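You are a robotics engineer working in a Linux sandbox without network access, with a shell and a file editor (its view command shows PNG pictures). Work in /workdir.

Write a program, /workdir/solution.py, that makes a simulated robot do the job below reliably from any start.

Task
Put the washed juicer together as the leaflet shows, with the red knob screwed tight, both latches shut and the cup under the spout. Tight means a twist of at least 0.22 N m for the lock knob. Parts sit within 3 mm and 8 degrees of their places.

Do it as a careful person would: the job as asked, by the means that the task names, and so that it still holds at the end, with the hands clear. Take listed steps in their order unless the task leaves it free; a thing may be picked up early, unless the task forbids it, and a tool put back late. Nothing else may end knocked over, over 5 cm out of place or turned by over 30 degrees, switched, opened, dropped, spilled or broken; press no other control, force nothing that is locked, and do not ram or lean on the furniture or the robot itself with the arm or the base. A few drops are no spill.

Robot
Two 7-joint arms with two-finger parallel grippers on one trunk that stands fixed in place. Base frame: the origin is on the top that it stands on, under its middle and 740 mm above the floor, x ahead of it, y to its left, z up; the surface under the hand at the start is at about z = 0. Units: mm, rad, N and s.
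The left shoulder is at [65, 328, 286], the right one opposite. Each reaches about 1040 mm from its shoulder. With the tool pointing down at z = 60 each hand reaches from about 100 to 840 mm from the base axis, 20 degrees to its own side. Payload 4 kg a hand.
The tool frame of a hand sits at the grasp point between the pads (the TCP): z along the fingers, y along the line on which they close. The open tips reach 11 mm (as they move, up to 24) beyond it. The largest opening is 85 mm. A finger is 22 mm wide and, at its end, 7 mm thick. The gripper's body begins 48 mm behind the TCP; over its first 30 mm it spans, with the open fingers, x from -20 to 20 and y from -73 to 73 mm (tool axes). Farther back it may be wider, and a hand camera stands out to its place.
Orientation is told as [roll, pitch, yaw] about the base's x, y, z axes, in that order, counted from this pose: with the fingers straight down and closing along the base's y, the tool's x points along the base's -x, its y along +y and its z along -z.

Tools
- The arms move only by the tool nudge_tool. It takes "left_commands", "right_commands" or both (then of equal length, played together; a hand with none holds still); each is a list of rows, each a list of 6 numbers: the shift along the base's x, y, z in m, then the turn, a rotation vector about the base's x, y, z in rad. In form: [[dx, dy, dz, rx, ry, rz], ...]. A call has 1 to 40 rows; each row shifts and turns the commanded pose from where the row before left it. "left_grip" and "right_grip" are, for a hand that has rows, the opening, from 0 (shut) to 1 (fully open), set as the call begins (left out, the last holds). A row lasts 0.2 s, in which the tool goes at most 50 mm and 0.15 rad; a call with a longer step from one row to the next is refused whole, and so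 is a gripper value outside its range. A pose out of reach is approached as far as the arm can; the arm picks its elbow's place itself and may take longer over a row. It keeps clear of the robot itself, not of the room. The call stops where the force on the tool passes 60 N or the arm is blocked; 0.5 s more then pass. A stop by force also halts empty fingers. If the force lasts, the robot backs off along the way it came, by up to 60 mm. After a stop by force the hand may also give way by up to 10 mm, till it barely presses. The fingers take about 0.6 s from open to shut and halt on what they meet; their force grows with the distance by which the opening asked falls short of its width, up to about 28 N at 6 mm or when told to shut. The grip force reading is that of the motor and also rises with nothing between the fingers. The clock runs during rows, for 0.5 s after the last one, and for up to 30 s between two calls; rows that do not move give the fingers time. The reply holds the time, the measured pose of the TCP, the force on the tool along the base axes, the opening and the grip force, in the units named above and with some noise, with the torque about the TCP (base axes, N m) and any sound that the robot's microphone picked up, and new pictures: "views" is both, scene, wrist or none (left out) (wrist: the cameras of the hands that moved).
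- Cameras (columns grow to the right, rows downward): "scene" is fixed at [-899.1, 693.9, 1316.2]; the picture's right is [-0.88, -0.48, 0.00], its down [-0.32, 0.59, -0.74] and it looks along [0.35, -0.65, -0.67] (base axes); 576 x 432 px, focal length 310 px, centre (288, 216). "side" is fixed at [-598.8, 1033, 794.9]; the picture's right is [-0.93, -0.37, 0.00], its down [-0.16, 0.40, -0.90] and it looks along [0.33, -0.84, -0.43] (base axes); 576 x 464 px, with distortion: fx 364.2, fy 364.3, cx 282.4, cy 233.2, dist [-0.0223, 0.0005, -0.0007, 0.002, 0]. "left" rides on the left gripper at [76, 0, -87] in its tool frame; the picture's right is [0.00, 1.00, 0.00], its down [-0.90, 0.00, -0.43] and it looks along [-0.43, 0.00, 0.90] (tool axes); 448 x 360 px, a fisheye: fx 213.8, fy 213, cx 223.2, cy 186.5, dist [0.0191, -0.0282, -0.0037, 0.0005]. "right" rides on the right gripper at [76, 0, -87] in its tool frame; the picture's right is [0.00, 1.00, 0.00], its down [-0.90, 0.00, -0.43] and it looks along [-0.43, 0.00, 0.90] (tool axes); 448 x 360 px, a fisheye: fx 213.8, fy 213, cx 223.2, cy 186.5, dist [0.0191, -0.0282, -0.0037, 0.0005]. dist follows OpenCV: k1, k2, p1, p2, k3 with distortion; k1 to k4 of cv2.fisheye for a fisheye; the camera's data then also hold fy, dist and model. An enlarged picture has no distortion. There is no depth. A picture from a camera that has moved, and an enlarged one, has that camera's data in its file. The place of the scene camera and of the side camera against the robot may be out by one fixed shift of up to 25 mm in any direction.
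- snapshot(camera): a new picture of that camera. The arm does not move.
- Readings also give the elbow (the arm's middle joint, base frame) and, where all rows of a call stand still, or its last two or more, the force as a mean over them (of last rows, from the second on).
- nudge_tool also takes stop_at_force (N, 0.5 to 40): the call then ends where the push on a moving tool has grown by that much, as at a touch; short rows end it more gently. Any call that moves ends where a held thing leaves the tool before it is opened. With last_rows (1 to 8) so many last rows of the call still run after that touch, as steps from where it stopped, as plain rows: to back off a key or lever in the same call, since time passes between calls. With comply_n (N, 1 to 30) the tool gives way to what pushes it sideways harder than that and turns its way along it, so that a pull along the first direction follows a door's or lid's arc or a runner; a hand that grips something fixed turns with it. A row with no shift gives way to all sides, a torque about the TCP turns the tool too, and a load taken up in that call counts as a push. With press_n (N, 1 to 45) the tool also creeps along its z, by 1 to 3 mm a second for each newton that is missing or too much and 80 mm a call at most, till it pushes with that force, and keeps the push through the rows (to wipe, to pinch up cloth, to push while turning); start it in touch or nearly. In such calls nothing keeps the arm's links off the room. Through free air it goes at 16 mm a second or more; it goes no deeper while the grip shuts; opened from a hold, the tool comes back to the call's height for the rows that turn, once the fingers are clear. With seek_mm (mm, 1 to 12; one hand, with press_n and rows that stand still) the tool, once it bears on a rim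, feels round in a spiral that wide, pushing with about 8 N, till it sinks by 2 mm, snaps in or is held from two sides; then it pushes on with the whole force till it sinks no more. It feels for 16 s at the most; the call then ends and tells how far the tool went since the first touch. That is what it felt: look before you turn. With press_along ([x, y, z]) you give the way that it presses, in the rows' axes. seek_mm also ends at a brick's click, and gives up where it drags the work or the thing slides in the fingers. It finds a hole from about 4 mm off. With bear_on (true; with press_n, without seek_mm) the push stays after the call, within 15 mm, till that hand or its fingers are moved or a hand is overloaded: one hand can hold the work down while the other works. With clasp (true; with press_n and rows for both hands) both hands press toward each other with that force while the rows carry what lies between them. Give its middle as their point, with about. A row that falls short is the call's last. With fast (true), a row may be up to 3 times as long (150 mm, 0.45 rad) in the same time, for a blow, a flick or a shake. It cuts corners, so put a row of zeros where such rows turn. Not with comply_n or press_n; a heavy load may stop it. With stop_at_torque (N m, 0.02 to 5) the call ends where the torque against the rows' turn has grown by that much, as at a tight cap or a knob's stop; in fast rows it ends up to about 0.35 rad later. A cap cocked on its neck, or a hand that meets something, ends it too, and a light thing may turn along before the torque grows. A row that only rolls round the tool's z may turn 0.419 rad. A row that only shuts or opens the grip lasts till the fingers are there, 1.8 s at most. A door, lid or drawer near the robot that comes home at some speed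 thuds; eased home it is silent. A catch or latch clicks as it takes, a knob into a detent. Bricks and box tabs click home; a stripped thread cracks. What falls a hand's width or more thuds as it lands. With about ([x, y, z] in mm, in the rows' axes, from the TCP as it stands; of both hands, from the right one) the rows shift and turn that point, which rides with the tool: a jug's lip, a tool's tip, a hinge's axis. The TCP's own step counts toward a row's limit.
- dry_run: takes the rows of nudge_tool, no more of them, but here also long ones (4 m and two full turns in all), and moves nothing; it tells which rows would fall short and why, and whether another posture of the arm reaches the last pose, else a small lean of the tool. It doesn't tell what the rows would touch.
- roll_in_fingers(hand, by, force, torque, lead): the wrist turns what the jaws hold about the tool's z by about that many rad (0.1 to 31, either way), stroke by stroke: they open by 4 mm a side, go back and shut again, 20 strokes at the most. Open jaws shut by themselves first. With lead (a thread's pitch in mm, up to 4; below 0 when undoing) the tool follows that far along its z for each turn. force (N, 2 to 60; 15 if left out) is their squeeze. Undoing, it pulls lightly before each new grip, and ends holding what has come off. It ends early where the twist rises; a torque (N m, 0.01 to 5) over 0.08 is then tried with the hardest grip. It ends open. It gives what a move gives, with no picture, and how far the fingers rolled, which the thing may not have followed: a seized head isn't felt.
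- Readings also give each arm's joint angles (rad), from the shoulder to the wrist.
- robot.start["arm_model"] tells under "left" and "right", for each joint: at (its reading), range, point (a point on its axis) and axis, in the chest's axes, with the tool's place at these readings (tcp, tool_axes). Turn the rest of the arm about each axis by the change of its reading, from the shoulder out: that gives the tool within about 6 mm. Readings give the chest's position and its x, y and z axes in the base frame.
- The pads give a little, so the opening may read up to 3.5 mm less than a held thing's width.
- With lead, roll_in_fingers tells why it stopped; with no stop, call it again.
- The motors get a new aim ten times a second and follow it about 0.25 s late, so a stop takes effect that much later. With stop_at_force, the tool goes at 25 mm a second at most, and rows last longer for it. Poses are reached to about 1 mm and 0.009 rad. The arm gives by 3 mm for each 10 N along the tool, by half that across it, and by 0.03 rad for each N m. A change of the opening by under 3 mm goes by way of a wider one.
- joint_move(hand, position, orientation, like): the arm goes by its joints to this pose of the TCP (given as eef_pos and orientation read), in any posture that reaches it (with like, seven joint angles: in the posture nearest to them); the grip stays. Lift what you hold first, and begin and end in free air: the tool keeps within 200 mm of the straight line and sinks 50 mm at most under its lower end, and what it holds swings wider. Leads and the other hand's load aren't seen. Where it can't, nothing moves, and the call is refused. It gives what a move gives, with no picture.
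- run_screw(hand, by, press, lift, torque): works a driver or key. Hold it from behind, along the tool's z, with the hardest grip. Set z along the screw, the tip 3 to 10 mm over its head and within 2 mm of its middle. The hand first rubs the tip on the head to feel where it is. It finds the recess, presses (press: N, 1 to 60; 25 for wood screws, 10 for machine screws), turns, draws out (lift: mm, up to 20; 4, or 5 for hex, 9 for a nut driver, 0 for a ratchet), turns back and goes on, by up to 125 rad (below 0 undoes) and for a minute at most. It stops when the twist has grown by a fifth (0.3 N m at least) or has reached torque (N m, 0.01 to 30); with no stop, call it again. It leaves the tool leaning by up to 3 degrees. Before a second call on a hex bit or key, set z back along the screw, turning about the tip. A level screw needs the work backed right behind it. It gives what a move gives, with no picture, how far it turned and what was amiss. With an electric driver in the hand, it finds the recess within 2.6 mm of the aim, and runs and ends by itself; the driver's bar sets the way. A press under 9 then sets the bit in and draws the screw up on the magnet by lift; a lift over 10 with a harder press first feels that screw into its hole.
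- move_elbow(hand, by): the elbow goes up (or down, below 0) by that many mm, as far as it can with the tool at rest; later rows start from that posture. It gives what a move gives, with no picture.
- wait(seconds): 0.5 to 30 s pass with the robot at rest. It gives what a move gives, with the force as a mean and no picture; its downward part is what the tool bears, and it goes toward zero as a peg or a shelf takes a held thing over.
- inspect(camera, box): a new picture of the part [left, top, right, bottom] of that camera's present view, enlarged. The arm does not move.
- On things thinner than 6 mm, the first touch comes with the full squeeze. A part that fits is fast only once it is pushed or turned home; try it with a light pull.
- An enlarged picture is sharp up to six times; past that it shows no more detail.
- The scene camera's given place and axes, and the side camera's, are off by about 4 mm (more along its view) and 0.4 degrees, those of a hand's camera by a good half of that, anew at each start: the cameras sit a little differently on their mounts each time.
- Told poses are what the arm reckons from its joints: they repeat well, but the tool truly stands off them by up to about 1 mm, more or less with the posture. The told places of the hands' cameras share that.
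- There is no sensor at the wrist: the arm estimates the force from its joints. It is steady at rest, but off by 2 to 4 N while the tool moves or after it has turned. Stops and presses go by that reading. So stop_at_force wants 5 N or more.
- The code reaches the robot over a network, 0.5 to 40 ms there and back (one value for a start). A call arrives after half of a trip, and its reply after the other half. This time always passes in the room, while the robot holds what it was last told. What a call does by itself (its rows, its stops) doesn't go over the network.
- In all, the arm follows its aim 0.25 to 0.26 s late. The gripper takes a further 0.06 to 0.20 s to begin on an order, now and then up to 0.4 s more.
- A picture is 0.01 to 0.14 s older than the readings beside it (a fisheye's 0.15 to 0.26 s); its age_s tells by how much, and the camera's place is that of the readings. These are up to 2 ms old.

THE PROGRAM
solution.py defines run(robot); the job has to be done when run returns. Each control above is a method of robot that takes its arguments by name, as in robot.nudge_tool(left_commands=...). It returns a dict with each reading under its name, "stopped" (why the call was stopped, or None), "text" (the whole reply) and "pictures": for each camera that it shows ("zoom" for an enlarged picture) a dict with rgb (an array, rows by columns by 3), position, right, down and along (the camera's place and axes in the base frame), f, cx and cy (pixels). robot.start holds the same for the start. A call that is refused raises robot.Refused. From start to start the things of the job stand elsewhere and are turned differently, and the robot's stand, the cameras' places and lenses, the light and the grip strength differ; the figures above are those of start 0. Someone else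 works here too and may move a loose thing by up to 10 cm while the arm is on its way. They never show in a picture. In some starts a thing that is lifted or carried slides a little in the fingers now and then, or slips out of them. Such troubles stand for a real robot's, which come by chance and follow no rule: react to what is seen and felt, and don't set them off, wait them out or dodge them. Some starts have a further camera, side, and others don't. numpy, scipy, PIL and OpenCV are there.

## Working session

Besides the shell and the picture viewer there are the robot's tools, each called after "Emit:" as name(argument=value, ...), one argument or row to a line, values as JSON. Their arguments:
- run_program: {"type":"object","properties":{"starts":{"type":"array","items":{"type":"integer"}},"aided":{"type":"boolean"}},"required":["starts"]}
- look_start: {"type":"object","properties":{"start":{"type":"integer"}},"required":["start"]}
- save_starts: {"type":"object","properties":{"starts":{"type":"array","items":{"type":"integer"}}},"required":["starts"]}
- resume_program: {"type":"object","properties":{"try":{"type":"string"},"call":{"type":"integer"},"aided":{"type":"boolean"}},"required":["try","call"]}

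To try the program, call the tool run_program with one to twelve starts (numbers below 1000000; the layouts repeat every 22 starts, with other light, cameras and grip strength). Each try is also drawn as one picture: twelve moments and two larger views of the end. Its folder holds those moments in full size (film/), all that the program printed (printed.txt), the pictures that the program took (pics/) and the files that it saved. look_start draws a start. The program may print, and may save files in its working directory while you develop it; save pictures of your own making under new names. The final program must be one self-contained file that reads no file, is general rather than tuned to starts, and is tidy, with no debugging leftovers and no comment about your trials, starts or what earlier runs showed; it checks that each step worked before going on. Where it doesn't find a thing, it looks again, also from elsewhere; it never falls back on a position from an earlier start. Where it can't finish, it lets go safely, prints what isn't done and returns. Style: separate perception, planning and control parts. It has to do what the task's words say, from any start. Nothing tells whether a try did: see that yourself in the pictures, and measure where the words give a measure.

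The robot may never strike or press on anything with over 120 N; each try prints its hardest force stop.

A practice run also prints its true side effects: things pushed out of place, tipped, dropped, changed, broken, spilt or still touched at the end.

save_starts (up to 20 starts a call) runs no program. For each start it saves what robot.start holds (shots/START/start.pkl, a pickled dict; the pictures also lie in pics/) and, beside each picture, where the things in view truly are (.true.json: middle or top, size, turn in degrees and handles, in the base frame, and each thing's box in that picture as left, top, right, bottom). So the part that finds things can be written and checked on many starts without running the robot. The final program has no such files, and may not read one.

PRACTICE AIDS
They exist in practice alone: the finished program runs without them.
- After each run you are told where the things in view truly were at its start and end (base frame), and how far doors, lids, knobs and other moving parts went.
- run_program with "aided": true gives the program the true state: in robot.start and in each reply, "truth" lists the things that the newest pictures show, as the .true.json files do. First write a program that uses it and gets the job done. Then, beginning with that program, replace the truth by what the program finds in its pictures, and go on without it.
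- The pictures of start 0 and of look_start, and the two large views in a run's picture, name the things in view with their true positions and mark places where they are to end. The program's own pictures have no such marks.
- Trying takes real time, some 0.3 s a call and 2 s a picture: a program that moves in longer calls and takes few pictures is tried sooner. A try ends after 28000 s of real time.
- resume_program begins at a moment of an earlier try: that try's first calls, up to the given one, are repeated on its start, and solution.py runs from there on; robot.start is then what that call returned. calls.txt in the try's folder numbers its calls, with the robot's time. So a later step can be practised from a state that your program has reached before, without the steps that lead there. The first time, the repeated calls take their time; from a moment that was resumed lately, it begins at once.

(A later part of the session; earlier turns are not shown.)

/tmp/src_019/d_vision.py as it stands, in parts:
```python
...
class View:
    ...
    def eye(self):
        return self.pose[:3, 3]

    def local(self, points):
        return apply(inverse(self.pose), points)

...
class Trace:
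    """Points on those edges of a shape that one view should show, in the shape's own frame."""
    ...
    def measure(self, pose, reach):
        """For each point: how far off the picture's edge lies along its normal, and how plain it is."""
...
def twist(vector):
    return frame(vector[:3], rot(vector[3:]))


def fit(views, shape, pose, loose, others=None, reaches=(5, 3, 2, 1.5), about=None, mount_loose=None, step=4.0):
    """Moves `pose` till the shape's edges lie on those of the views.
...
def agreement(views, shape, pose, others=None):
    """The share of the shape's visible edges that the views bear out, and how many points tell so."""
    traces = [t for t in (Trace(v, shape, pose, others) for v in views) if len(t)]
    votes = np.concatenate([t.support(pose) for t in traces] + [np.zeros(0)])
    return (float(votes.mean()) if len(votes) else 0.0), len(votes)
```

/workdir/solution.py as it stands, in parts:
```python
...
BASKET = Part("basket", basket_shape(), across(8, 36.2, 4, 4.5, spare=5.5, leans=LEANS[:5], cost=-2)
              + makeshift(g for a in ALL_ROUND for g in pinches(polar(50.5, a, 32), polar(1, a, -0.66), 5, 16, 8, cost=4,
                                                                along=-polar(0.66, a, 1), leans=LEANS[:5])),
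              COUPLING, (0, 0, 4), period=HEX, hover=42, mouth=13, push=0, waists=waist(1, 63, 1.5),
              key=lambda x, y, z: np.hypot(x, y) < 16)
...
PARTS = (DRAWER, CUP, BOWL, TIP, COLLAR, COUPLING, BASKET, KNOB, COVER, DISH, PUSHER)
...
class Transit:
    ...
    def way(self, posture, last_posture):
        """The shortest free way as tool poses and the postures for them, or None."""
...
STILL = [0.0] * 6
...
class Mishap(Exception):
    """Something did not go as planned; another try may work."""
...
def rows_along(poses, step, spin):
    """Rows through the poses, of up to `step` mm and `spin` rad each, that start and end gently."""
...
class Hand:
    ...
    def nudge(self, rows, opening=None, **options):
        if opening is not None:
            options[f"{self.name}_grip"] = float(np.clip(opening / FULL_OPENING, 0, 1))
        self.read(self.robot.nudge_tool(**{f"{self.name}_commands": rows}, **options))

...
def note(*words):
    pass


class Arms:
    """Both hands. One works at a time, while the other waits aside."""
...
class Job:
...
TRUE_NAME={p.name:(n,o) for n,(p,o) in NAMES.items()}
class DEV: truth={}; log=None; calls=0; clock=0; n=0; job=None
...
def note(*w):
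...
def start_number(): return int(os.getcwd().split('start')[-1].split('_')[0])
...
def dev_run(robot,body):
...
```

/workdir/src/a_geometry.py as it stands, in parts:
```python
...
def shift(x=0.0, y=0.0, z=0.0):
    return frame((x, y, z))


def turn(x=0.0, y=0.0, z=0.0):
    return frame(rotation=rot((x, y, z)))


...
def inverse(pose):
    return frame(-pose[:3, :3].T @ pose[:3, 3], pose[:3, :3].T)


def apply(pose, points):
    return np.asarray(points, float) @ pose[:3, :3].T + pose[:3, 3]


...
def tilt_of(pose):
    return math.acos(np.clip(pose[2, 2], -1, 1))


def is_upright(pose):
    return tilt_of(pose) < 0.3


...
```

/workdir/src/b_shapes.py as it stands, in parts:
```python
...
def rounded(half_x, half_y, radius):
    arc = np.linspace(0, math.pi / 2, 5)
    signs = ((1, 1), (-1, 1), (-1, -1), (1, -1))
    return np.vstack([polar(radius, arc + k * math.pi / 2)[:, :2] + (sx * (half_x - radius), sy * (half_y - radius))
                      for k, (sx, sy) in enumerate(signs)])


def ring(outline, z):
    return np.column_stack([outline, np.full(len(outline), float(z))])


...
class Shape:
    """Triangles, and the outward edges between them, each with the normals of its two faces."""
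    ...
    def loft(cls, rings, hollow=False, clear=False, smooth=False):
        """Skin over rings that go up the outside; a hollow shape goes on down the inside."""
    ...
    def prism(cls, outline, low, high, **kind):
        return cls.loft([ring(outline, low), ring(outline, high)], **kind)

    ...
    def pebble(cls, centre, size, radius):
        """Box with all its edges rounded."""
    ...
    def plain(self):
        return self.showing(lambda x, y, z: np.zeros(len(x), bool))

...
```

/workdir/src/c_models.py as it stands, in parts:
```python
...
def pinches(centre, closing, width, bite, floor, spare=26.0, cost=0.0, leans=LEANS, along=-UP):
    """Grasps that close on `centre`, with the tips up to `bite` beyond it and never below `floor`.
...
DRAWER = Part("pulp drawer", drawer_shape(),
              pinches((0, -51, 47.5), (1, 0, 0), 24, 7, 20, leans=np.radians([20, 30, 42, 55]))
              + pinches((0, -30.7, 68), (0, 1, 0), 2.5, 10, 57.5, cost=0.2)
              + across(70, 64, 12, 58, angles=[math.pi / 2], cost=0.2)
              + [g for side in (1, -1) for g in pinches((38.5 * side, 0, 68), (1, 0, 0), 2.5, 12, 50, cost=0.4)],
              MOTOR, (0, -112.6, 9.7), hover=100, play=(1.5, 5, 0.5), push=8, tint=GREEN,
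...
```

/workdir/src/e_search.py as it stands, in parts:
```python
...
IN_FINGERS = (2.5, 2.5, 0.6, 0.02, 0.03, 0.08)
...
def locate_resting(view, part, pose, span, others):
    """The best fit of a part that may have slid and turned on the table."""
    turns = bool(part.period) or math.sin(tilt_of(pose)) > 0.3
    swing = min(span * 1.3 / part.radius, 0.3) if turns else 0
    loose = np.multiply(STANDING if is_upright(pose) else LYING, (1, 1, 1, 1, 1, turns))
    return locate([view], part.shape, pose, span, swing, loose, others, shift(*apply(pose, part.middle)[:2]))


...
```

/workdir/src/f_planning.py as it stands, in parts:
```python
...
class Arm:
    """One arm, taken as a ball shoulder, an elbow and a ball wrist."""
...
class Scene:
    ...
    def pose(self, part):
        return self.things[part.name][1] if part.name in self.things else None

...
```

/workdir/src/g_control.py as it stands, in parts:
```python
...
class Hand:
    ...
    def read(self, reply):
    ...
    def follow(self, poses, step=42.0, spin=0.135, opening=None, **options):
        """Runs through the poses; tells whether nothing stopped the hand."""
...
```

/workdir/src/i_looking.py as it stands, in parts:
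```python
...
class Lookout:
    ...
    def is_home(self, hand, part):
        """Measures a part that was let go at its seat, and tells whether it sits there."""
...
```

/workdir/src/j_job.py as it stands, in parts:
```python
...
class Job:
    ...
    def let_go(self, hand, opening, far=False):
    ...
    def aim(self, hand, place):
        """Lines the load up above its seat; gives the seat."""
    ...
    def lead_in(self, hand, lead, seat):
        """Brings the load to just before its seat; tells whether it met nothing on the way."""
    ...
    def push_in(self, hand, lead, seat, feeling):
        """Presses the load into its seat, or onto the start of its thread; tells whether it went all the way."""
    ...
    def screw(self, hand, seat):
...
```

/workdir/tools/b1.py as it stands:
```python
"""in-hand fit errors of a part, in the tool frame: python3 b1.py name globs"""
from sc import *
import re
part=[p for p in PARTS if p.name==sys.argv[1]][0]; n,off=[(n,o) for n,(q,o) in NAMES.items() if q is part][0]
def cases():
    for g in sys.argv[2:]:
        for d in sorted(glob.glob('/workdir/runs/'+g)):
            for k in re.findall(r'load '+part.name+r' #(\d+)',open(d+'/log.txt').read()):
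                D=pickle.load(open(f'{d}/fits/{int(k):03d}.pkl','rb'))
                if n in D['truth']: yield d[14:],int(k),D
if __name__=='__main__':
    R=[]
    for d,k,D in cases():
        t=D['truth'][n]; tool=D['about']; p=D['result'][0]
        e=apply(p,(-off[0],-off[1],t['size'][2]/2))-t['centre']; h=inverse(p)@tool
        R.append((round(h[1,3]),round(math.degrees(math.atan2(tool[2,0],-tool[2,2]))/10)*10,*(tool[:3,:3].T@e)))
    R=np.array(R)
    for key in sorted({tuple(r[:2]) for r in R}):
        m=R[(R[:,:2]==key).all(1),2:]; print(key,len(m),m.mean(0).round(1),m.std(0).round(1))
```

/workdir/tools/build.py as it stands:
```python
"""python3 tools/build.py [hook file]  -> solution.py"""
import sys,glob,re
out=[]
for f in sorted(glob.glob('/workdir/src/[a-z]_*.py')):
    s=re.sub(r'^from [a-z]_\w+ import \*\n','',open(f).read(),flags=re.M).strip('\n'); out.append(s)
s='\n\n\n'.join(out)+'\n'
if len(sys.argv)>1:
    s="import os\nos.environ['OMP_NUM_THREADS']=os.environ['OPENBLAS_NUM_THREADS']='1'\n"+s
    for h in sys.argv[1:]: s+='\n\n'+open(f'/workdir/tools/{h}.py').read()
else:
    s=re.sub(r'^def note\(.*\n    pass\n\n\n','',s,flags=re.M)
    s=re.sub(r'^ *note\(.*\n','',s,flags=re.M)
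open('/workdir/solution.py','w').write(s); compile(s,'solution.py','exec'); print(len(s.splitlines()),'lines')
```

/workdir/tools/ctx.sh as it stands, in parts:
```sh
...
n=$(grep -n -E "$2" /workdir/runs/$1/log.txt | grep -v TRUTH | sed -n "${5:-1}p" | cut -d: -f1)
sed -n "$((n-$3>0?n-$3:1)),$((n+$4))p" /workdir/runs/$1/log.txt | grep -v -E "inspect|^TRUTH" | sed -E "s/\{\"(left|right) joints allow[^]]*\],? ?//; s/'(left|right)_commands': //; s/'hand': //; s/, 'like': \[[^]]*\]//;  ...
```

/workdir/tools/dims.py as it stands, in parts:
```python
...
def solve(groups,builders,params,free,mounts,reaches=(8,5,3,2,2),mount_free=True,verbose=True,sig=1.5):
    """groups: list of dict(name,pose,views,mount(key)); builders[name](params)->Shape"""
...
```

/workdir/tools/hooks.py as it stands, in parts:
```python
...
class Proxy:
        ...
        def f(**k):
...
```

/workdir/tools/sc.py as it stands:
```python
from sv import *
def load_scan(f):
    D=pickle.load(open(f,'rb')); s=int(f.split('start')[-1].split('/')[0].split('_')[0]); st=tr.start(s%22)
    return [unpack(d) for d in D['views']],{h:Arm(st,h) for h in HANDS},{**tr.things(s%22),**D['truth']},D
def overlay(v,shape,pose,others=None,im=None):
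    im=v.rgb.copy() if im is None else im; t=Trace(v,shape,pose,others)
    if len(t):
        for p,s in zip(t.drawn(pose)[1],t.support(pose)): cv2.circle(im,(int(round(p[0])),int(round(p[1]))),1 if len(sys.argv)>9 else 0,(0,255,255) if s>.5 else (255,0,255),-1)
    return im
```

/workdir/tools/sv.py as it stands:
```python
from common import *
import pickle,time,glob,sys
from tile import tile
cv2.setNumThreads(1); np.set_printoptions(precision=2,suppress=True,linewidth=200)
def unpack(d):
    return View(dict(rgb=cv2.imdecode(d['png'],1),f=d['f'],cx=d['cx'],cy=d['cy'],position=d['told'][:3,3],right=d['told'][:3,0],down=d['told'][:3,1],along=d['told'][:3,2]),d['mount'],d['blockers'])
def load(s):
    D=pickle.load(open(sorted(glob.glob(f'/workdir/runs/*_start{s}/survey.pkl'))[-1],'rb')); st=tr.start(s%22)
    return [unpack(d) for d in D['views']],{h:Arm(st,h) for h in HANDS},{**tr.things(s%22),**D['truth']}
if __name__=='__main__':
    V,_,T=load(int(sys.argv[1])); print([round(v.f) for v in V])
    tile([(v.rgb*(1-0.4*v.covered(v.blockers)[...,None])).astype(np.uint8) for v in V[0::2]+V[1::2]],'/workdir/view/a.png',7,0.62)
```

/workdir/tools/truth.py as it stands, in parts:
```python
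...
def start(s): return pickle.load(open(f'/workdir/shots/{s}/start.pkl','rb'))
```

View /workdir/view/a.png

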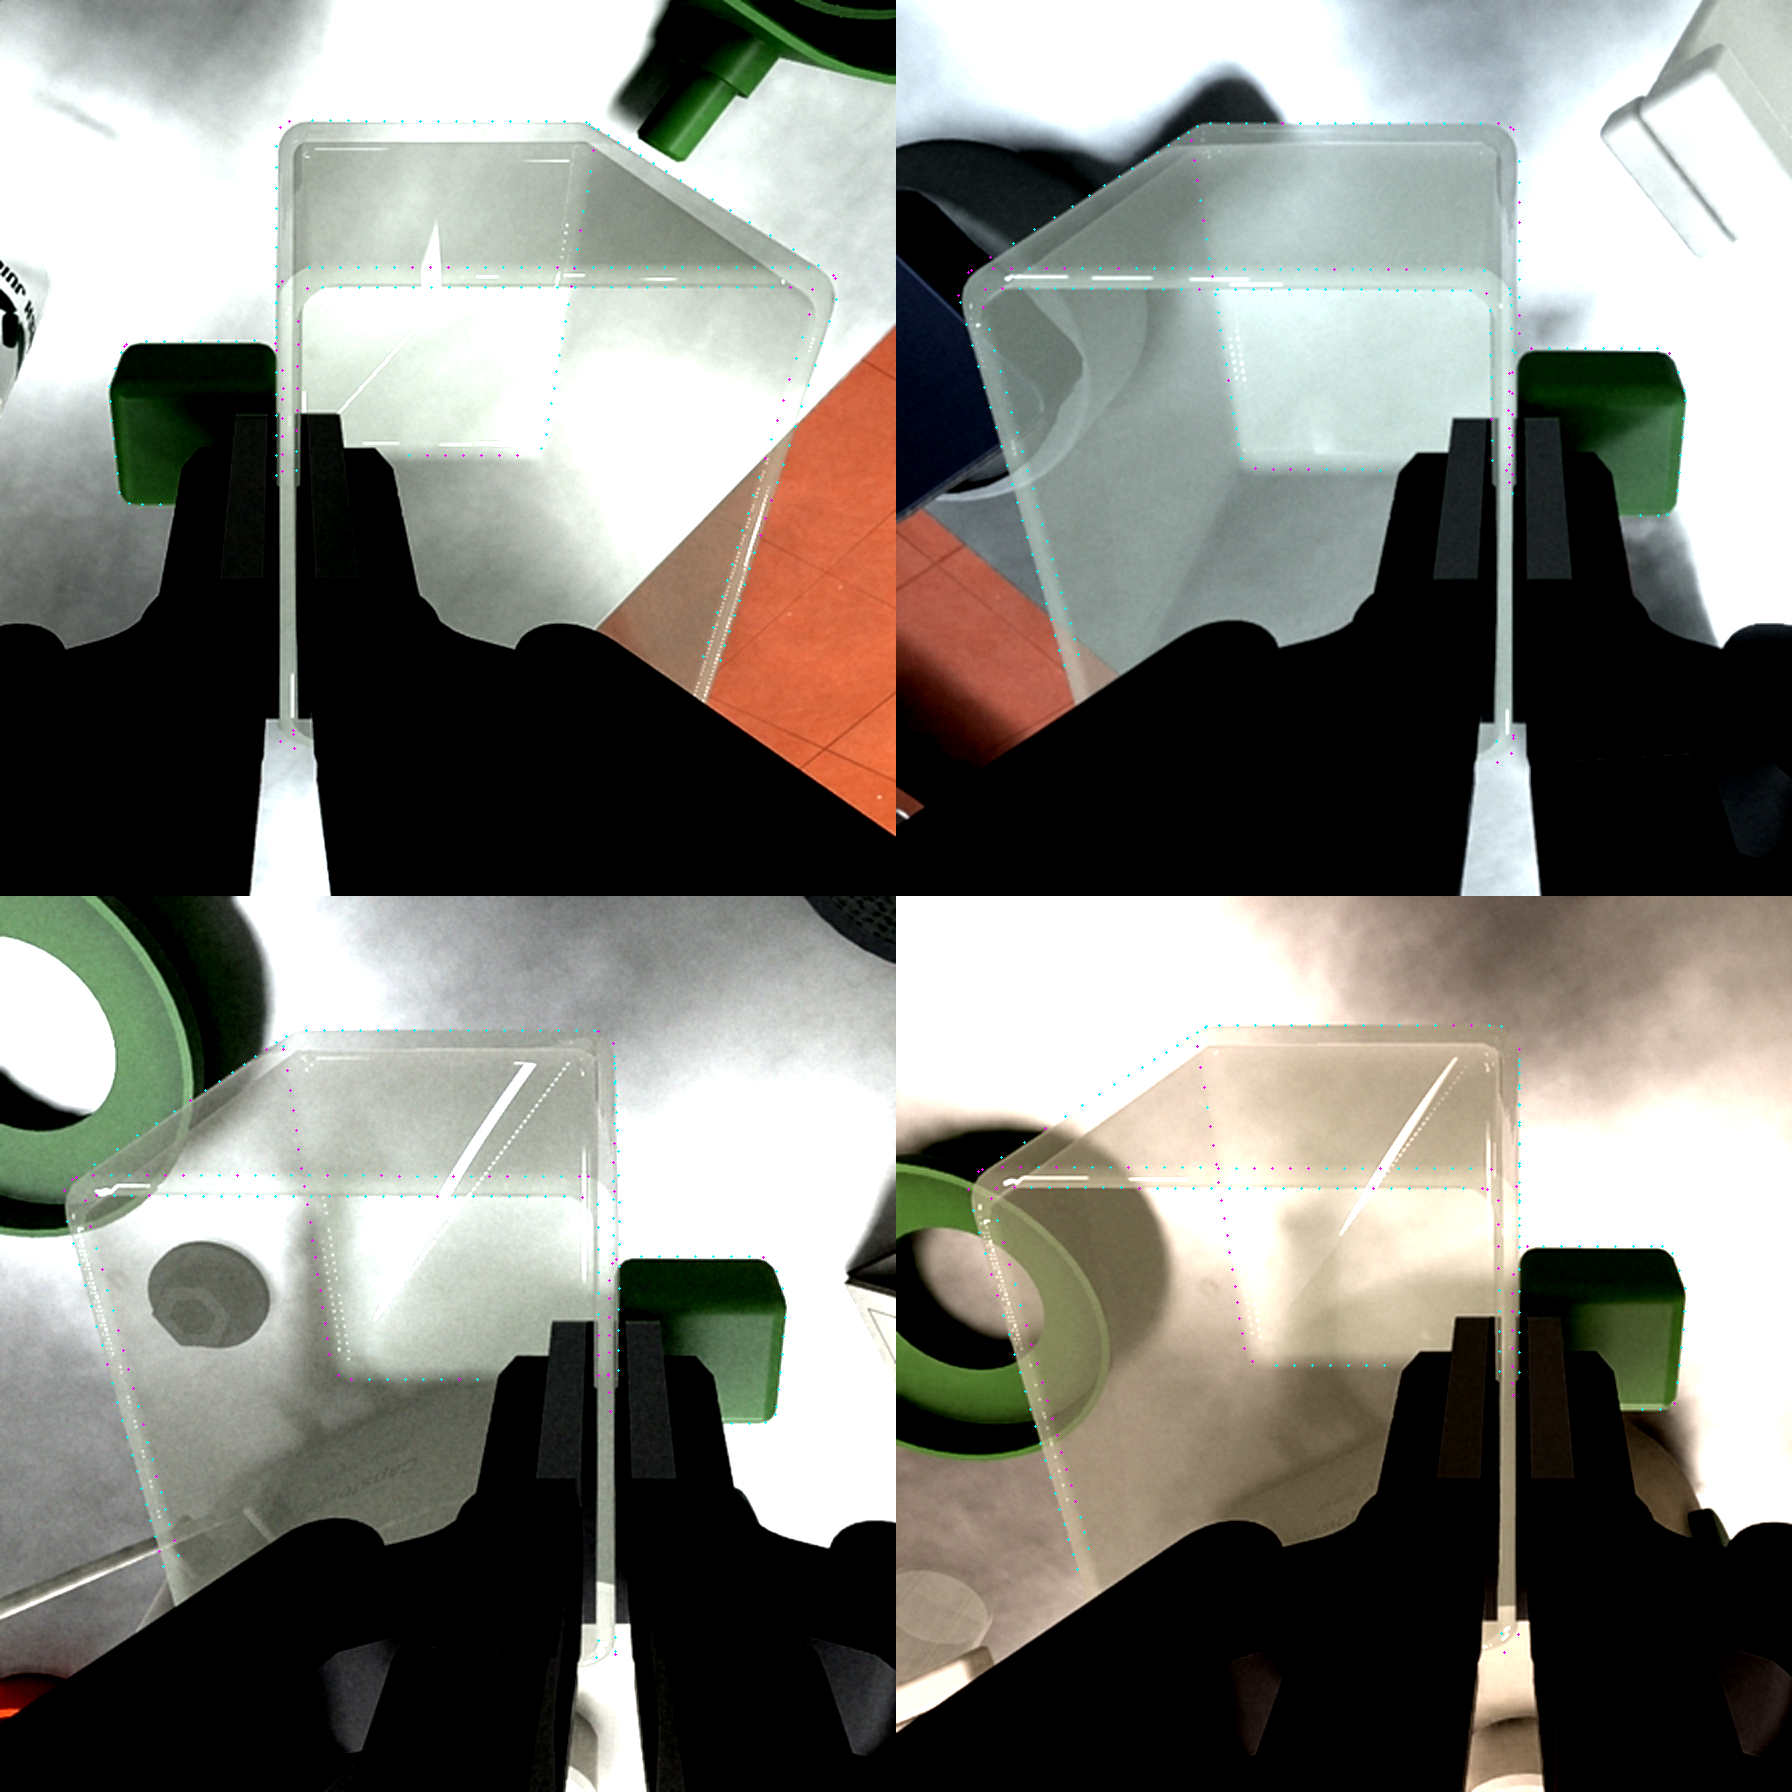

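```bash
cd /workdir/tools; export OMP_NUM_THREADS=1 OPENBLAS_NUM_THREADS=1; cat > b3.py <<'EOF'
from b1 import *
from scipy.optimize import least_squares
C=[]
for d,k,D in cases():
    t=D['truth'][n]
    if t['tilt']<=1: C.append((unpack(D['views'][0]),D['result'][0],D['about'],t))
C=C[::2]; print(len(C))
def make(hx,hy,r,w,z0,z1,fl,hx0,hy0,hl,hw,hh,hz):
    outer,inner=rounded(hx,hy,r),rounded(hx-w,hy-w,max(r-w,.5)); o0,i0=rounded(hx0,hy0,r),rounded(hx0-w,hy0-w,max(r-w,.5))
    return Shape.loft([ring(o0,z0),ring(outer,z1),ring(inner,z1),ring(i0,fl)],clear=True)+Shape.pebble((0,-31-hl/2,hz),(hw,hl,hh),2.5)
x=np.array([39.8,32,4.8,2.5,0,78,3,39.8,32,27,24,16,47.5]); names='hx hy r w z0 z1 fl hx0 hy0 hl hw hh hz'.split()
def report(sh):
    E=[];S=[]
    for v,p,tool,t in C:
        q=fit([v],sh,p,IN_FINGERS,reaches=(5,3,2,1.5),about=tool@turn(x=math.pi/2)); E.append(tool[:3,:3].T@(apply(q,(0,-13,39))-t['centre'])); S.append(agreement([v],sh,q)[0])
    print('bias',np.mean(E,0).round(2),'sd',np.std(E,0).round(2),'score',np.mean(S).round(3),flush=True)
report(DRAWER.shape)
P=[p.copy() for v,p,tool,t in C]
for it in range(5):
    sh=make(*x); dsh=[make(*(x+np.eye(len(x))[j]*.02)) for j in range(len(x))]
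    assert all(len(s.edges)==len(sh.edges) for s in dsh)
    H=np.eye(len(x))/1.0**2; g=np.zeros(len(x))
    for c,(v,_,tool,t) in enumerate(C):
        p=P[c]; tr_=Trace(v,sh,p); local,normal,offset,plain=tr_.measure(p,3 if it<2 else 2)
        depth=local[:,2:]; pull=v.f/depth*np.hstack([normal,-(normal*local[:,:2]/depth).sum(1,keepdims=True)]); own=pull@(inverse(v.pose)@p)[:3,:3]
        A=np.hstack([own,np.cross(tr_.points-(0,-13,39),own)])
        pts=lambda s:s.edges[tr_.edge,0]+tr_.share[:,None]*(s.edges[tr_.edge,1]-s.edges[tr_.edge,0])
        B=np.column_stack([((pts(s)-tr_.points)/.02*own).sum(1) for s in dsh]); w=plain/(1+(offset/1.2)**2)**2*.1
        e=p[:3,:3].T@(t['centre']-apply(p,(0,-13,39))); Pr=np.diag([1/.6**2]*3+[1/.03**2]*3)
        Haa=(A.T*w)@A+Pr; ga=(A.T*w)@offset+Pr@np.r_[e,0,0,0]; Hab=(A.T*w)@B
        H+=(B.T*w)@B-Hab.T@np.linalg.solve(Haa,Hab); g+=(B.T*w)@offset-Hab.T@np.linalg.solve(Haa,ga)
        C[c]=(v,_,tool,dict(t,k=(Haa,ga,Hab)))
    dx=np.linalg.solve(H,g); x=x+dx
    for c,(v,_,tool,t) in enumerate(C):
        Haa,ga,Hab=t['k']; P[c]=P[c]@shift(0,-13,39)@twist(np.linalg.solve(Haa,ga-Hab@dx))@shift(0,13,-39)
    print(dict(zip(names,x.round(2).tolist()))); report(make(*x))
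EOF
timeout 550 python3 b3.py "pulp drawer" '023_start*' '025_start*' '026_start*'
```

```text
48
bias [-1.46  0.02  0.51] sd [1.07 0.63 0.72] score 0.693
{'hx': 39.41, 'hy': 31.71, 'r': 4.76, 'w': 2.5, 'z0': 1.93, 'z1': 78.62, 'fl': 3.0, 'hx0': 39.33, 'hy0': 31.54, 'hl': 26.33, 'hw': 23.48, 'hh': 15.78, 'hz': 48.7}
bias [-0.12 -0.01 -0.05] sd [0.82 0.72 0.71] score 0.696
{'hx': 39.43, 'hy': 31.72, 'r': 4.69, 'w': 2.51, 'z0': 2.1, 'z1': 78.63, 'fl': 3.0, 'hx0': 39.33, 'hy0': 31.5, 'hl': 26.32, 'hw': 23.33, 'hh': 15.75, 'hz': 48.77}
bias [-0.05 -0.   -0.05] sd [0.81 0.72 0.69] score 0.699
{'hx': 39.45, 'hy': 31.73, 'r': 4.63, 'w': 2.51, 'z0': 2.13, 'z1': 78.6, 'fl': 3.0, 'hx0': 39.35, 'hy0': 31.49, 'hl': 26.34, 'hw': 23.23, 'hh': 15.77, 'hz': 48.75}
bias [-0.04  0.01 -0.08] sd [0.81 0.72 0.69] score 0.701
{'hx': 39.45, 'hy': 31.74, 'r': 4.56, 'w': 2.51, 'z0': 2.15, 'z1': 78.57, 'fl': 3.0, 'hx0': 39.37, 'hy0': 31.49, 'hl': 26.36, 'hw': 23.18, 'hh': 15.8, 'hz': 48.73}
bias [-0.06  0.01 -0.07] sd [0.82 0.72 0.69] score 0.702
{'hx': 39.45, 'hy': 31.74, 'r': 4.5, 'w': 2.51, 'z0': 2.16, 'z1': 78.55, 'fl': 3.0, 'hx0': 39.38, 'hy0': 31.5, 'hl': 26.37, 'hw': 23.15, 'hh': 15.82, 'hz': 48.71}
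bias [-0.06  0.01 -0.07] sd [0.82 0.71 0.68] score 0.702
```

```bash
cd /workdir; python3 - <<'EOF'
import sys
sys.path.insert(0,'/workdir/tools'); from ed import sub
sub('c','''    outer, inner = rounded(39.8, 32, 3.7), rounded(37.3, 29.5, 1.3)
    return (Shape.loft([ring(outer, 0), ring(outer, 78), ring(inner, 78), ring(inner, 3)], clear=True)
            + Shape.pebble((0, -44.5, 47.5), (24, 27, 16), 2.5))''','''    outer, inner = rounded(39.45, 31.7, 4.6), rounded(36.95, 29.2, 2.1)
    return (Shape.loft([ring(outer, 1.9), ring(outer, 78.3), ring(inner, 78.3), ring(inner, 3)], clear=True)
            + Shape.prism(inner, 0, 1.9, clear=True).plain() + Shape.pebble((0, -44.2, 48.4), (23.3, 26.4, 15.8), 2.5))''')
sub('c','''pinches((0, -51, 47.5), (1, 0, 0), 24, 7''','''pinches((0, -51, 48), (1, 0, 0), 24, 7''')
sub('c','''[((0, -50, 47.5), X, 24, 8)]''','''[((0, -50, 48), X, 24, 8)]''')
sub('h','''    def swing_over(self, hand, goal, posture):''','''    def unwind(self, hand, angle):
        """Rolls the tool in place till the last joint is about back at `angle`, which also brings the elbow back."""
        roll = self.scene.arms[hand.name].signs[6] * (angle - hand.posture[6])
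        if abs(roll) > 0.5:
            hand.follow([hand.tool @ turn(z=share * roll) for share in (0.35, 0.7, 1)])

    def swing_over(self, hand, goal, posture):''')
sub('j','''            seat = self.aim(hand, place)
            if self.lead_in(hand, place.lead, seat) and self.push_in(hand, place.lead, seat, attempt > 0):
                if part.thread:
                    self.screw(hand, seat)
                self.let_go(hand, place.opening)
                if self.lookout.is_home(hand, part):
                    self.scene.assembly.append(part.name)
                    return
''','''            seat = self.aim(hand, place) @ shift(DRAWER_OFFSETS[attempt] if part is DRAWER else 0)
            if self.lead_in(hand, place.lead, seat) and self.push_in(hand, place.lead, seat, attempt > 0):
                wrist = hand.posture[6]
                if part.thread:
                    self.screw(hand, seat)
                self.let_go(hand, place.opening)
                if self.lookout.is_home(hand, part):
                    self.scene.assembly.append(part.name)
                    return self.arms.unwind(hand, wrist)
''')
sub('j','''TRIES_AT_SEAT = 4
''','''TRIES_AT_SEAT = 4
DRAWER_OFFSETS = (0, 2.5, -2.5, 0)
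''')
EOF
cd tools; export OMP_NUM_THREADS=1 OPENBLAS_NUM_THREADS=1; python3 - <<'EOF'
from sc import *
print([(round(math.degrees(tilt_of(r.pose)))) for r in DRAWER.rests], DRAWER.middle, Arm(tr.start(0),'right').signs)
import re
for cal in ('sight',):
    E=[];S=[];E0=[]
    for d in sorted(glob.glob('/workdir/runs/02[56]_start*')):
        for k in re.findall(r'sight pulp drawer #(\d+)',open(d+'/log.txt').read())[:2]:
            D=pickle.load(open(f'{d}/fits/{int(k):03d}.pkl','rb')); t=D['truth'].get('pulp drawer')
            if not t or t['tilt']>1 or D['result'][1]<.45 or not is_upright(D['result'][0]): continue
            v=unpack(D['views'][0]); f=locate_resting(v,DRAWER,D['pose'],D['span'],D['others'])
            E.append(f.pose[:3,:3].T@(apply(f.pose,(0,-13,39))-t['centre'])); S.append((f.score,D['result'][1])); p=D['result'][0]; E0.append(p[:3,:3].T@(apply(p,(0,-13,39))-t['centre']))
    print(len(E),np.mean(E,0),np.std(E,0),np.mean(E0,0),np.std(E0,0),np.mean(S,0))
EOF
grep "^      \." ../runs/026_start119/log.txt | grep -m3 "allow" | cut -c1-50,200-400; for d in ../runs/026_start*; do grep "roll_in" $d/log.txt | tail -1 | grep -o "q\[[^]]*\]"; done
```

```text
[0, 90, 180, 90, 90, 57, 138] [  0.   -12.85  39.15] [ 1.  1. -1.  1. -1.  1. -1.]
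47 [ 0.14 -0.34  0.12] [0.81 0.72 0.57] [ 0.69  0.43 -0.65] [1.3  1.42 0.62] [0.71 0.68]
      . 5 t21.7 nudge_tool {'left_commands': '1row {"left joints allow a turn about the tool's z of": [0.524, -6.283]}
      . 9 t24.8 nudge_tool {'left_commands': '1row {"left joints allow a turn about the tool's z of": [0.873, -5.061]}
      . 13 t29.1 nudge_tool {'left_commands': '1ro] {"left joints allow a turn about the tool's z of": [1.92, -4.189]}
q[ 0.16  0.21  0.1   2.19 -0.01  0.73 -0.79]
q[ 0.82  0.95 -0.47  0.91  0.38  1.36  1.55]
q[ 1.    0.42  0.74  1.97 -0.39  0.9  -0.8 ]
q[ 0.13  0.16 -0.19  2.27  0.05  0.71  0.13]
q[ 1.12  0.47  1.26  2.14 -0.54  0.94 -2.15]
q[ 1.19  0.58  1.44  2.13 -0.69  1.03 -2.26]
q[ 0.29  0.52 -0.73  1.86  0.4   0.93  1.19]
q[ 0.6   0.39  0.95  2.07 -0.4   0.88 -1.59]
q[ 0.93  1.06 -0.18  0.6   0.16  1.5   0.72]
q[ 0.93  0.47  1.09  2.05 -0.54  0.93 -1.79]
q[ 1.52  0.8   1.61  2.09 -0.86  1.25 -2.78]
```

```bash
cd /workdir; for d in runs/0{1,2}*_start*; do [ -f $d/log.txt ] || continue; case $d in runs/020*|runs/021*|runs/022*) continue;; esac; grep -B2 "MISHAP.*slipped" $d/log.txt | grep -v inspect | sed -E "s/\{\"(left|right) joints allow[^]]*\],? ?//; s/'(left|right)_commands': //; s/'hand': //; s/, 'like': \[[^]]*\]//; s/nudge_tool //; s/ T\[[^]]*\]//; s/ F\[[^]]*\]//; s/ q\[[^]]*\]//; s/ +/ /g" | tail -n +2 | sed "s|^|${d:5} |" | cut -c1-260; done | head -60; ls runs | cut -d_ -f1 | uniq -c | tr '\n' ' '; cat tools/x3.py tools/x4.py
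```

```text
015_start33  . 362 t788.7 joint_move {'right', 'position': [330.94, -145.07, 359.93], 'orientation': [-0.0, -0.35, 2.07]} p[ 328.3 -135.7 354.7] w0.0 {'stopped': 'stopped (right hand): the held thing left the tool; the commanded pose is now the measured one', 
015_start33 [362 t789 c146] MISHAP the pusher slipped out of the fingers
015_start36  . 96 t186.9 {'10rows sum[0.0, 0.0, 258.8, 0.0, 0.0, 0.0]'} p[ 412.8 -291.5 108. ] w70.0 {'stopped': 'stopped in row 3 (right hand): the held thing left the tool; the commanded pose is now the measured one', "right joints allow a turn about the too
015_start36 [96 t187 c69] MISHAP the cup slipped out of the fingers
023_start72  . 61 t121.3 joint_move {'right', 'position': [168.42, -390.79, 189.99], 'orientation': [-0.0, -0.52, 1.54]} p[ 173.2 -411.6 190.1] w0.0/29.7 {'stopped': 'stopped (right hand): the held thing left the tool; the commanded pose is now the measured on
023_start72 [61 t121 c35] MISHAP the pulp drawer slipped out of the fingers
023_start72 --
023_start72 [431 t894 c142] load feed dish #87 at[ 365.87 -175.15 97.11] s0.91 n594 err[ 0.21 -1.11 0.11] yaw0.0 tilt1.3/1 age0 slid [ 0.23 1.02 -0.67] [ 1.32 -0.34 -1.16] 3.600
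023_start72  . 432 t896.1 joint_move {'right', 'position': [453.29, -331.11, 275.1], 'orientation': [-0.18, 0.0, -2.13]} p[ 453.5 -329.5 273.5] w0.0/33.0 {'stopped': 'stopped (right hand): the held thing left the tool; the commanded pose is now the measured on
023_start72 [432 t896 c142] MISHAP the feed dish slipped out of the fingers
023_start75  . 306 t674.4 joint_move {'right', 'position': [371.29, -123.82, 265.85], 'orientation': [0.01, 0.0, -1.88]} p[410.5 -54.9 259.4] w0.0/21.4 {'stopped': 'stopped (right hand): the held thing left the tool; the commanded pose is now the measured one'
023_start75 [306 t674 c99] MISHAP the cover slipped out of the fingers
023_start75 --
023_start75 [417 t885 c138] load pusher #89 at[132.25 208.09 94.27] s0.82 n356 err[-0.61 0.1 0.26] yaw0.0 tilt0.2/0 age0 slid [-0.32 0.07 0.78] [ 0.07 0.02 -0.17] 28.100
023_start75  . 418 t888.1 joint_move {'right', 'position': [320.18, -138.11, 357.86], 'orientation': [0.0, -0.18, 2.13]} p[313.2 -14.5 316. ] w0.0/16.9 {'stopped': 'stopped (right hand): the held thing left the tool; the commanded pose is now the measured one'
023_start75 [418 t888 c139] MISHAP the pusher slipped out of the fingers
025_start101  . 360 t780.9 {'7rows sum[-0.4, -0.67, 95.06, -0.0, -0.01, 0.0]'} p[397.9 106. 137.1] w0.0/32.0 }
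025_start101 [360 t781 c122] MISHAP the feed dish slipped out of the fingers
025_start103  . 58 t113.0 {'7rows sum[0.25, -0.03, 94.05, 0.0, -0.0, -0.0]'} p[ 138.9 -725.1 170. ] w0.0/25.8 {'stopped': 'stopped in row 7 (right hand): the held thing left the tool; the commanded pose is now the measured one', "right joints allow a turn abou
025_start103 [58 t113 c36] MISHAP the pulp drawer slipped out of the fingers
025_start103 --
025_start103  . 90 joint_move {'right', 'position': [259.0, -243.31, 227.8], 'orientation': [-0.0, 0.07, -2.58]} REFUSED it found no way there; nothing moved
025_start103  . 91 t199.0 joint_move {'right', 'position': [245.43, -250.94, 219.47], 'orientation': [-0.0, 0.12, -2.96]} p[ 233.4 -248.4 206.5] w0.0/29.1 {'stopped': 'stopped (right hand): the held thing left the tool; the commanded pose is now the measured o
025_start103 [91 t199 c63] MISHAP the pulp drawer slipped out of the fingers
025_start109  . 91 t158.9 {'7rows sum[-0.19, 0.33, 94.27, -0.01, 0.0, -0.0]'} p[ 232.6 -889.9 130.1] w52.9/0.0 {'stopped': 'stopped in row 5 (right hand): the held thing left the tool; the commanded pose is now the measured one', "right joints allow a turn abo
025_start109 [91 t159 c43] MISHAP the cup slipped out of the fingers
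026_start112  . 59 t121.1 {'7rows sum[-0.64, -33.08, 88.95, -0.0, -0.0, 0.0]'} p[ 162.9 -518.9 152.2] w0.0/26.5 }
026_start112 [59 t121 c60] MISHAP the pulp drawer slipped out of the fingers
      1 003       1 004       1 005       1 006       1 007       2 008      12 009       1 010       2 011      11 012      11 013       4 014      10 015       1 016       1 017       1 018       1 019       5 020       1 021       1 022      10 023       4 024      12 025      12 026 def drops(job):
    sc,lo,arms=job.scene,job.lookout,job.arms; rng=np.random.default_rng(start_number())
    job.get_ready(); done=[]
    for part in [PUSHER,CUP,DRAWER,KNOB,TIP,COUPLING,COLLAR,DISH,BASKET,KNOB,COVER,BOWL][::1]:
        if part in done: continue
        try:
            h=Handling(sc,part,sc.pose(part)); spots=free_spots(sc,part,sc.pose(part)[:3,3]); z=rng.uniform(90,250)
            spot=spots[rng.integers(min(2,len(spots)))]
            b=h.best([upright(*spot,z,a)@turn(*rng.normal(0,.12,2))@shift(*-part.middle[:2]) for a in ALL_ROUND[::2]],[(0.,[UP*5])])
            if b is None or not job.take(part,b[1]): note('skip',part); continue
            hand=arms.busy; v=polar(rng.uniform(20,48),rng.uniform(0,6.28)); tool=hand.holding_at(b[2].target)
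            arms.travel(hand,shift(*-2.5*v)@tool); hand.load=None; done.append(part)
            hand.nudge([[*(v/1000),0,0,0]]*4,min(85,hand.width+30)); hand.nudge([STILL]*8)
            hand.robot.snapshot(camera=hand.name); hand.robot.snapshot(camera='scene')
            t=DEV.truth[TRUE_NAME[part.name][0]]; note('DROP',part,z,np.linalg.norm(v)*5,'moved',np.array(t['centre'][:2])-spot,t['centre'][2],'tilt',t['tilt'],'age',DEV.calls-t['call'])
            sc.put(part,tpose(t,TRUE_NAME[part.name][1])); hand.follow([shift(z=60)@hand.tool])
        except Mishap as m:
            note('MISHAP',m)
            try: job.free_hand(); lo.survey(arms.busy.tool[:3,3])
            except (Mishap,Lost) as m: note('MISHAP',m)
            if sc.pose(part) is None: sc.put(part,tpose(DEV.truth[TRUE_NAME[part.name][0]]))
    lo.scan(survey_rounds()[0]); close=[]
    for part in done:
        t=DEV.truth[TRUE_NAME[part.name][0]]
        if t['tilt']<10: continue
        tools=np.array([frame((*t['centre'][:2],t['centre'][2]+100),rot(UP*a)@turn(y=l)[:3,:3]@TOOL_DOWN) for a in ALL_ROUND[::2] for l in(0,.5,-.5)])
        c,name,k=min((sc.reach(n,tools)[0][k]+(k%3>0)+100*(sc.clearance(tools[k:k+1],50,sc.cloud(tools[k,:3,3],250,spacing=8.))[0]<8),n,k) for n in HANDS for k in range(len(tools)))
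        if c>50: continue
        try:
            hand=arms.use(name); arms.travel(hand,tools[k],60); hand.nudge([STILL])
            close.append((part.name,pack(lo.look(hand,t['centre'],part.radius+14)),dict(DEV.truth[TRUE_NAME[part.name][0]])))
        except Mishap as m: note('MISHAP',m)
    pickle.dump(close,open('close.pkl','wb'))
def run(robot): dev_run(robot,drops)
def resumed(job):
    """after a resume: find things with fallen rests enabled, then right the fallen ones"""
    sc,lo,arms=job.scene,job.lookout,job.arms
    T=saved_truth(start_number()%22)
    for name in HANDS: arms.park(arms.use(name))
    for n,t in T.items():
        if n in NAMES: sc.put(NAMES[n][0],tpose(t,NAMES[n][1]))
        elif 'leaflet' in n: sc.things[n]=(LEAFLET.shape,tpose(t))
    for s in (1,-1): sc.put_latch(s,LATCH_OPEN)
    sc.mark_out_table()
    for p in PARTS: sc.take(p)
    try: lo.survey()
    except Lost as e: note('LOST',e)
    for n,(p,o) in NAMES.items():
        t=DEV.truth.get(n)
        note('STATE',p,t and t['centre'],t and t['tilt'],None if sc.pose(p) is None else (apply(sc.pose(p),p.middle),round(math.degrees(tilt_of(sc.pose(p))))))
    for p in PARTS:
        if sc.pose(p) is None: sc.assembly.append(p.name); sc.put(p,shift(5000))
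    for p in PARTS:
        if p.name in sc.assembly or is_upright(sc.pose(p)): continue
        def step():
            if not is_upright(sc.pose(p)): job.assemble(p)
            return is_upright(sc.pose(p))
        try: job.achieve(step); note('RIGHTED',p,Finding(sc.pose(p),0,0))
        except Lost as e: note('LOST',p,e)
    job.withdraw()
TRIES_PER_STEP=4
def run(robot): dev_run(robot,resumed)
```

```bash
cd /workdir; cat > tools/x6.py <<'EOF'
# practice only: lets chosen parts go on their first lift or carry
_s=start_number(); RNG=np.random.default_rng(_s)
TO_DROP={PARTS[(_s+k)%11]:('lift' if RNG.random()<.35 else 'way') for k in (0,4,7)}
def let_fall(hand,poses,step):
    part=hand.load.part; del TO_DROP[part]; at=(hand.tool@hand.load.pose)[:3,3]; hand.load=None
    hand.nudge(rows_along([hand.tool,*poses],step,.1)[:4],min(85,hand.width+(25 if part is not BASKET else 6))); hand.nudge([STILL]*6)
    hand.robot.snapshot(camera=hand.name); hand.robot.snapshot(camera='scene')
    t=DEV.truth[TRUE_NAME[part.name][0]]; note('DROP',part,'from',at,'to',t['centre'],'tilt',t['tilt'],'age',DEV.calls-t['call'])
    raise Mishap(f'the {part.name} was dropped')
_advance=Arms.advance
def advance(self,hand,transit,way):
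    if hand.load is not None and hand.load.part in TO_DROP and len(way)>8:
        k=int(RNG.integers(1,len(way)-5)); _advance(self,hand,transit,way[:k]); let_fall(hand,[t for t,_ in way[k:]],28)
    _advance(self,hand,transit,way)
Arms.advance=advance
_seize=Job.seize
def seize(self,hand,part,grasp,tool):
    _seize(self,hand,part,grasp,tool)
    if TO_DROP.get(part)=='lift':
        hand.follow([shift(z=RNG.uniform(10,60))@hand.tool],18); let_fall(hand,[shift(z=55)@hand.tool],18)
Job.seize=seize
def run(robot): dev_run(robot,Job.work)
EOF
python3 tools/build.py hooks x6
```

```text
2672 lines
```

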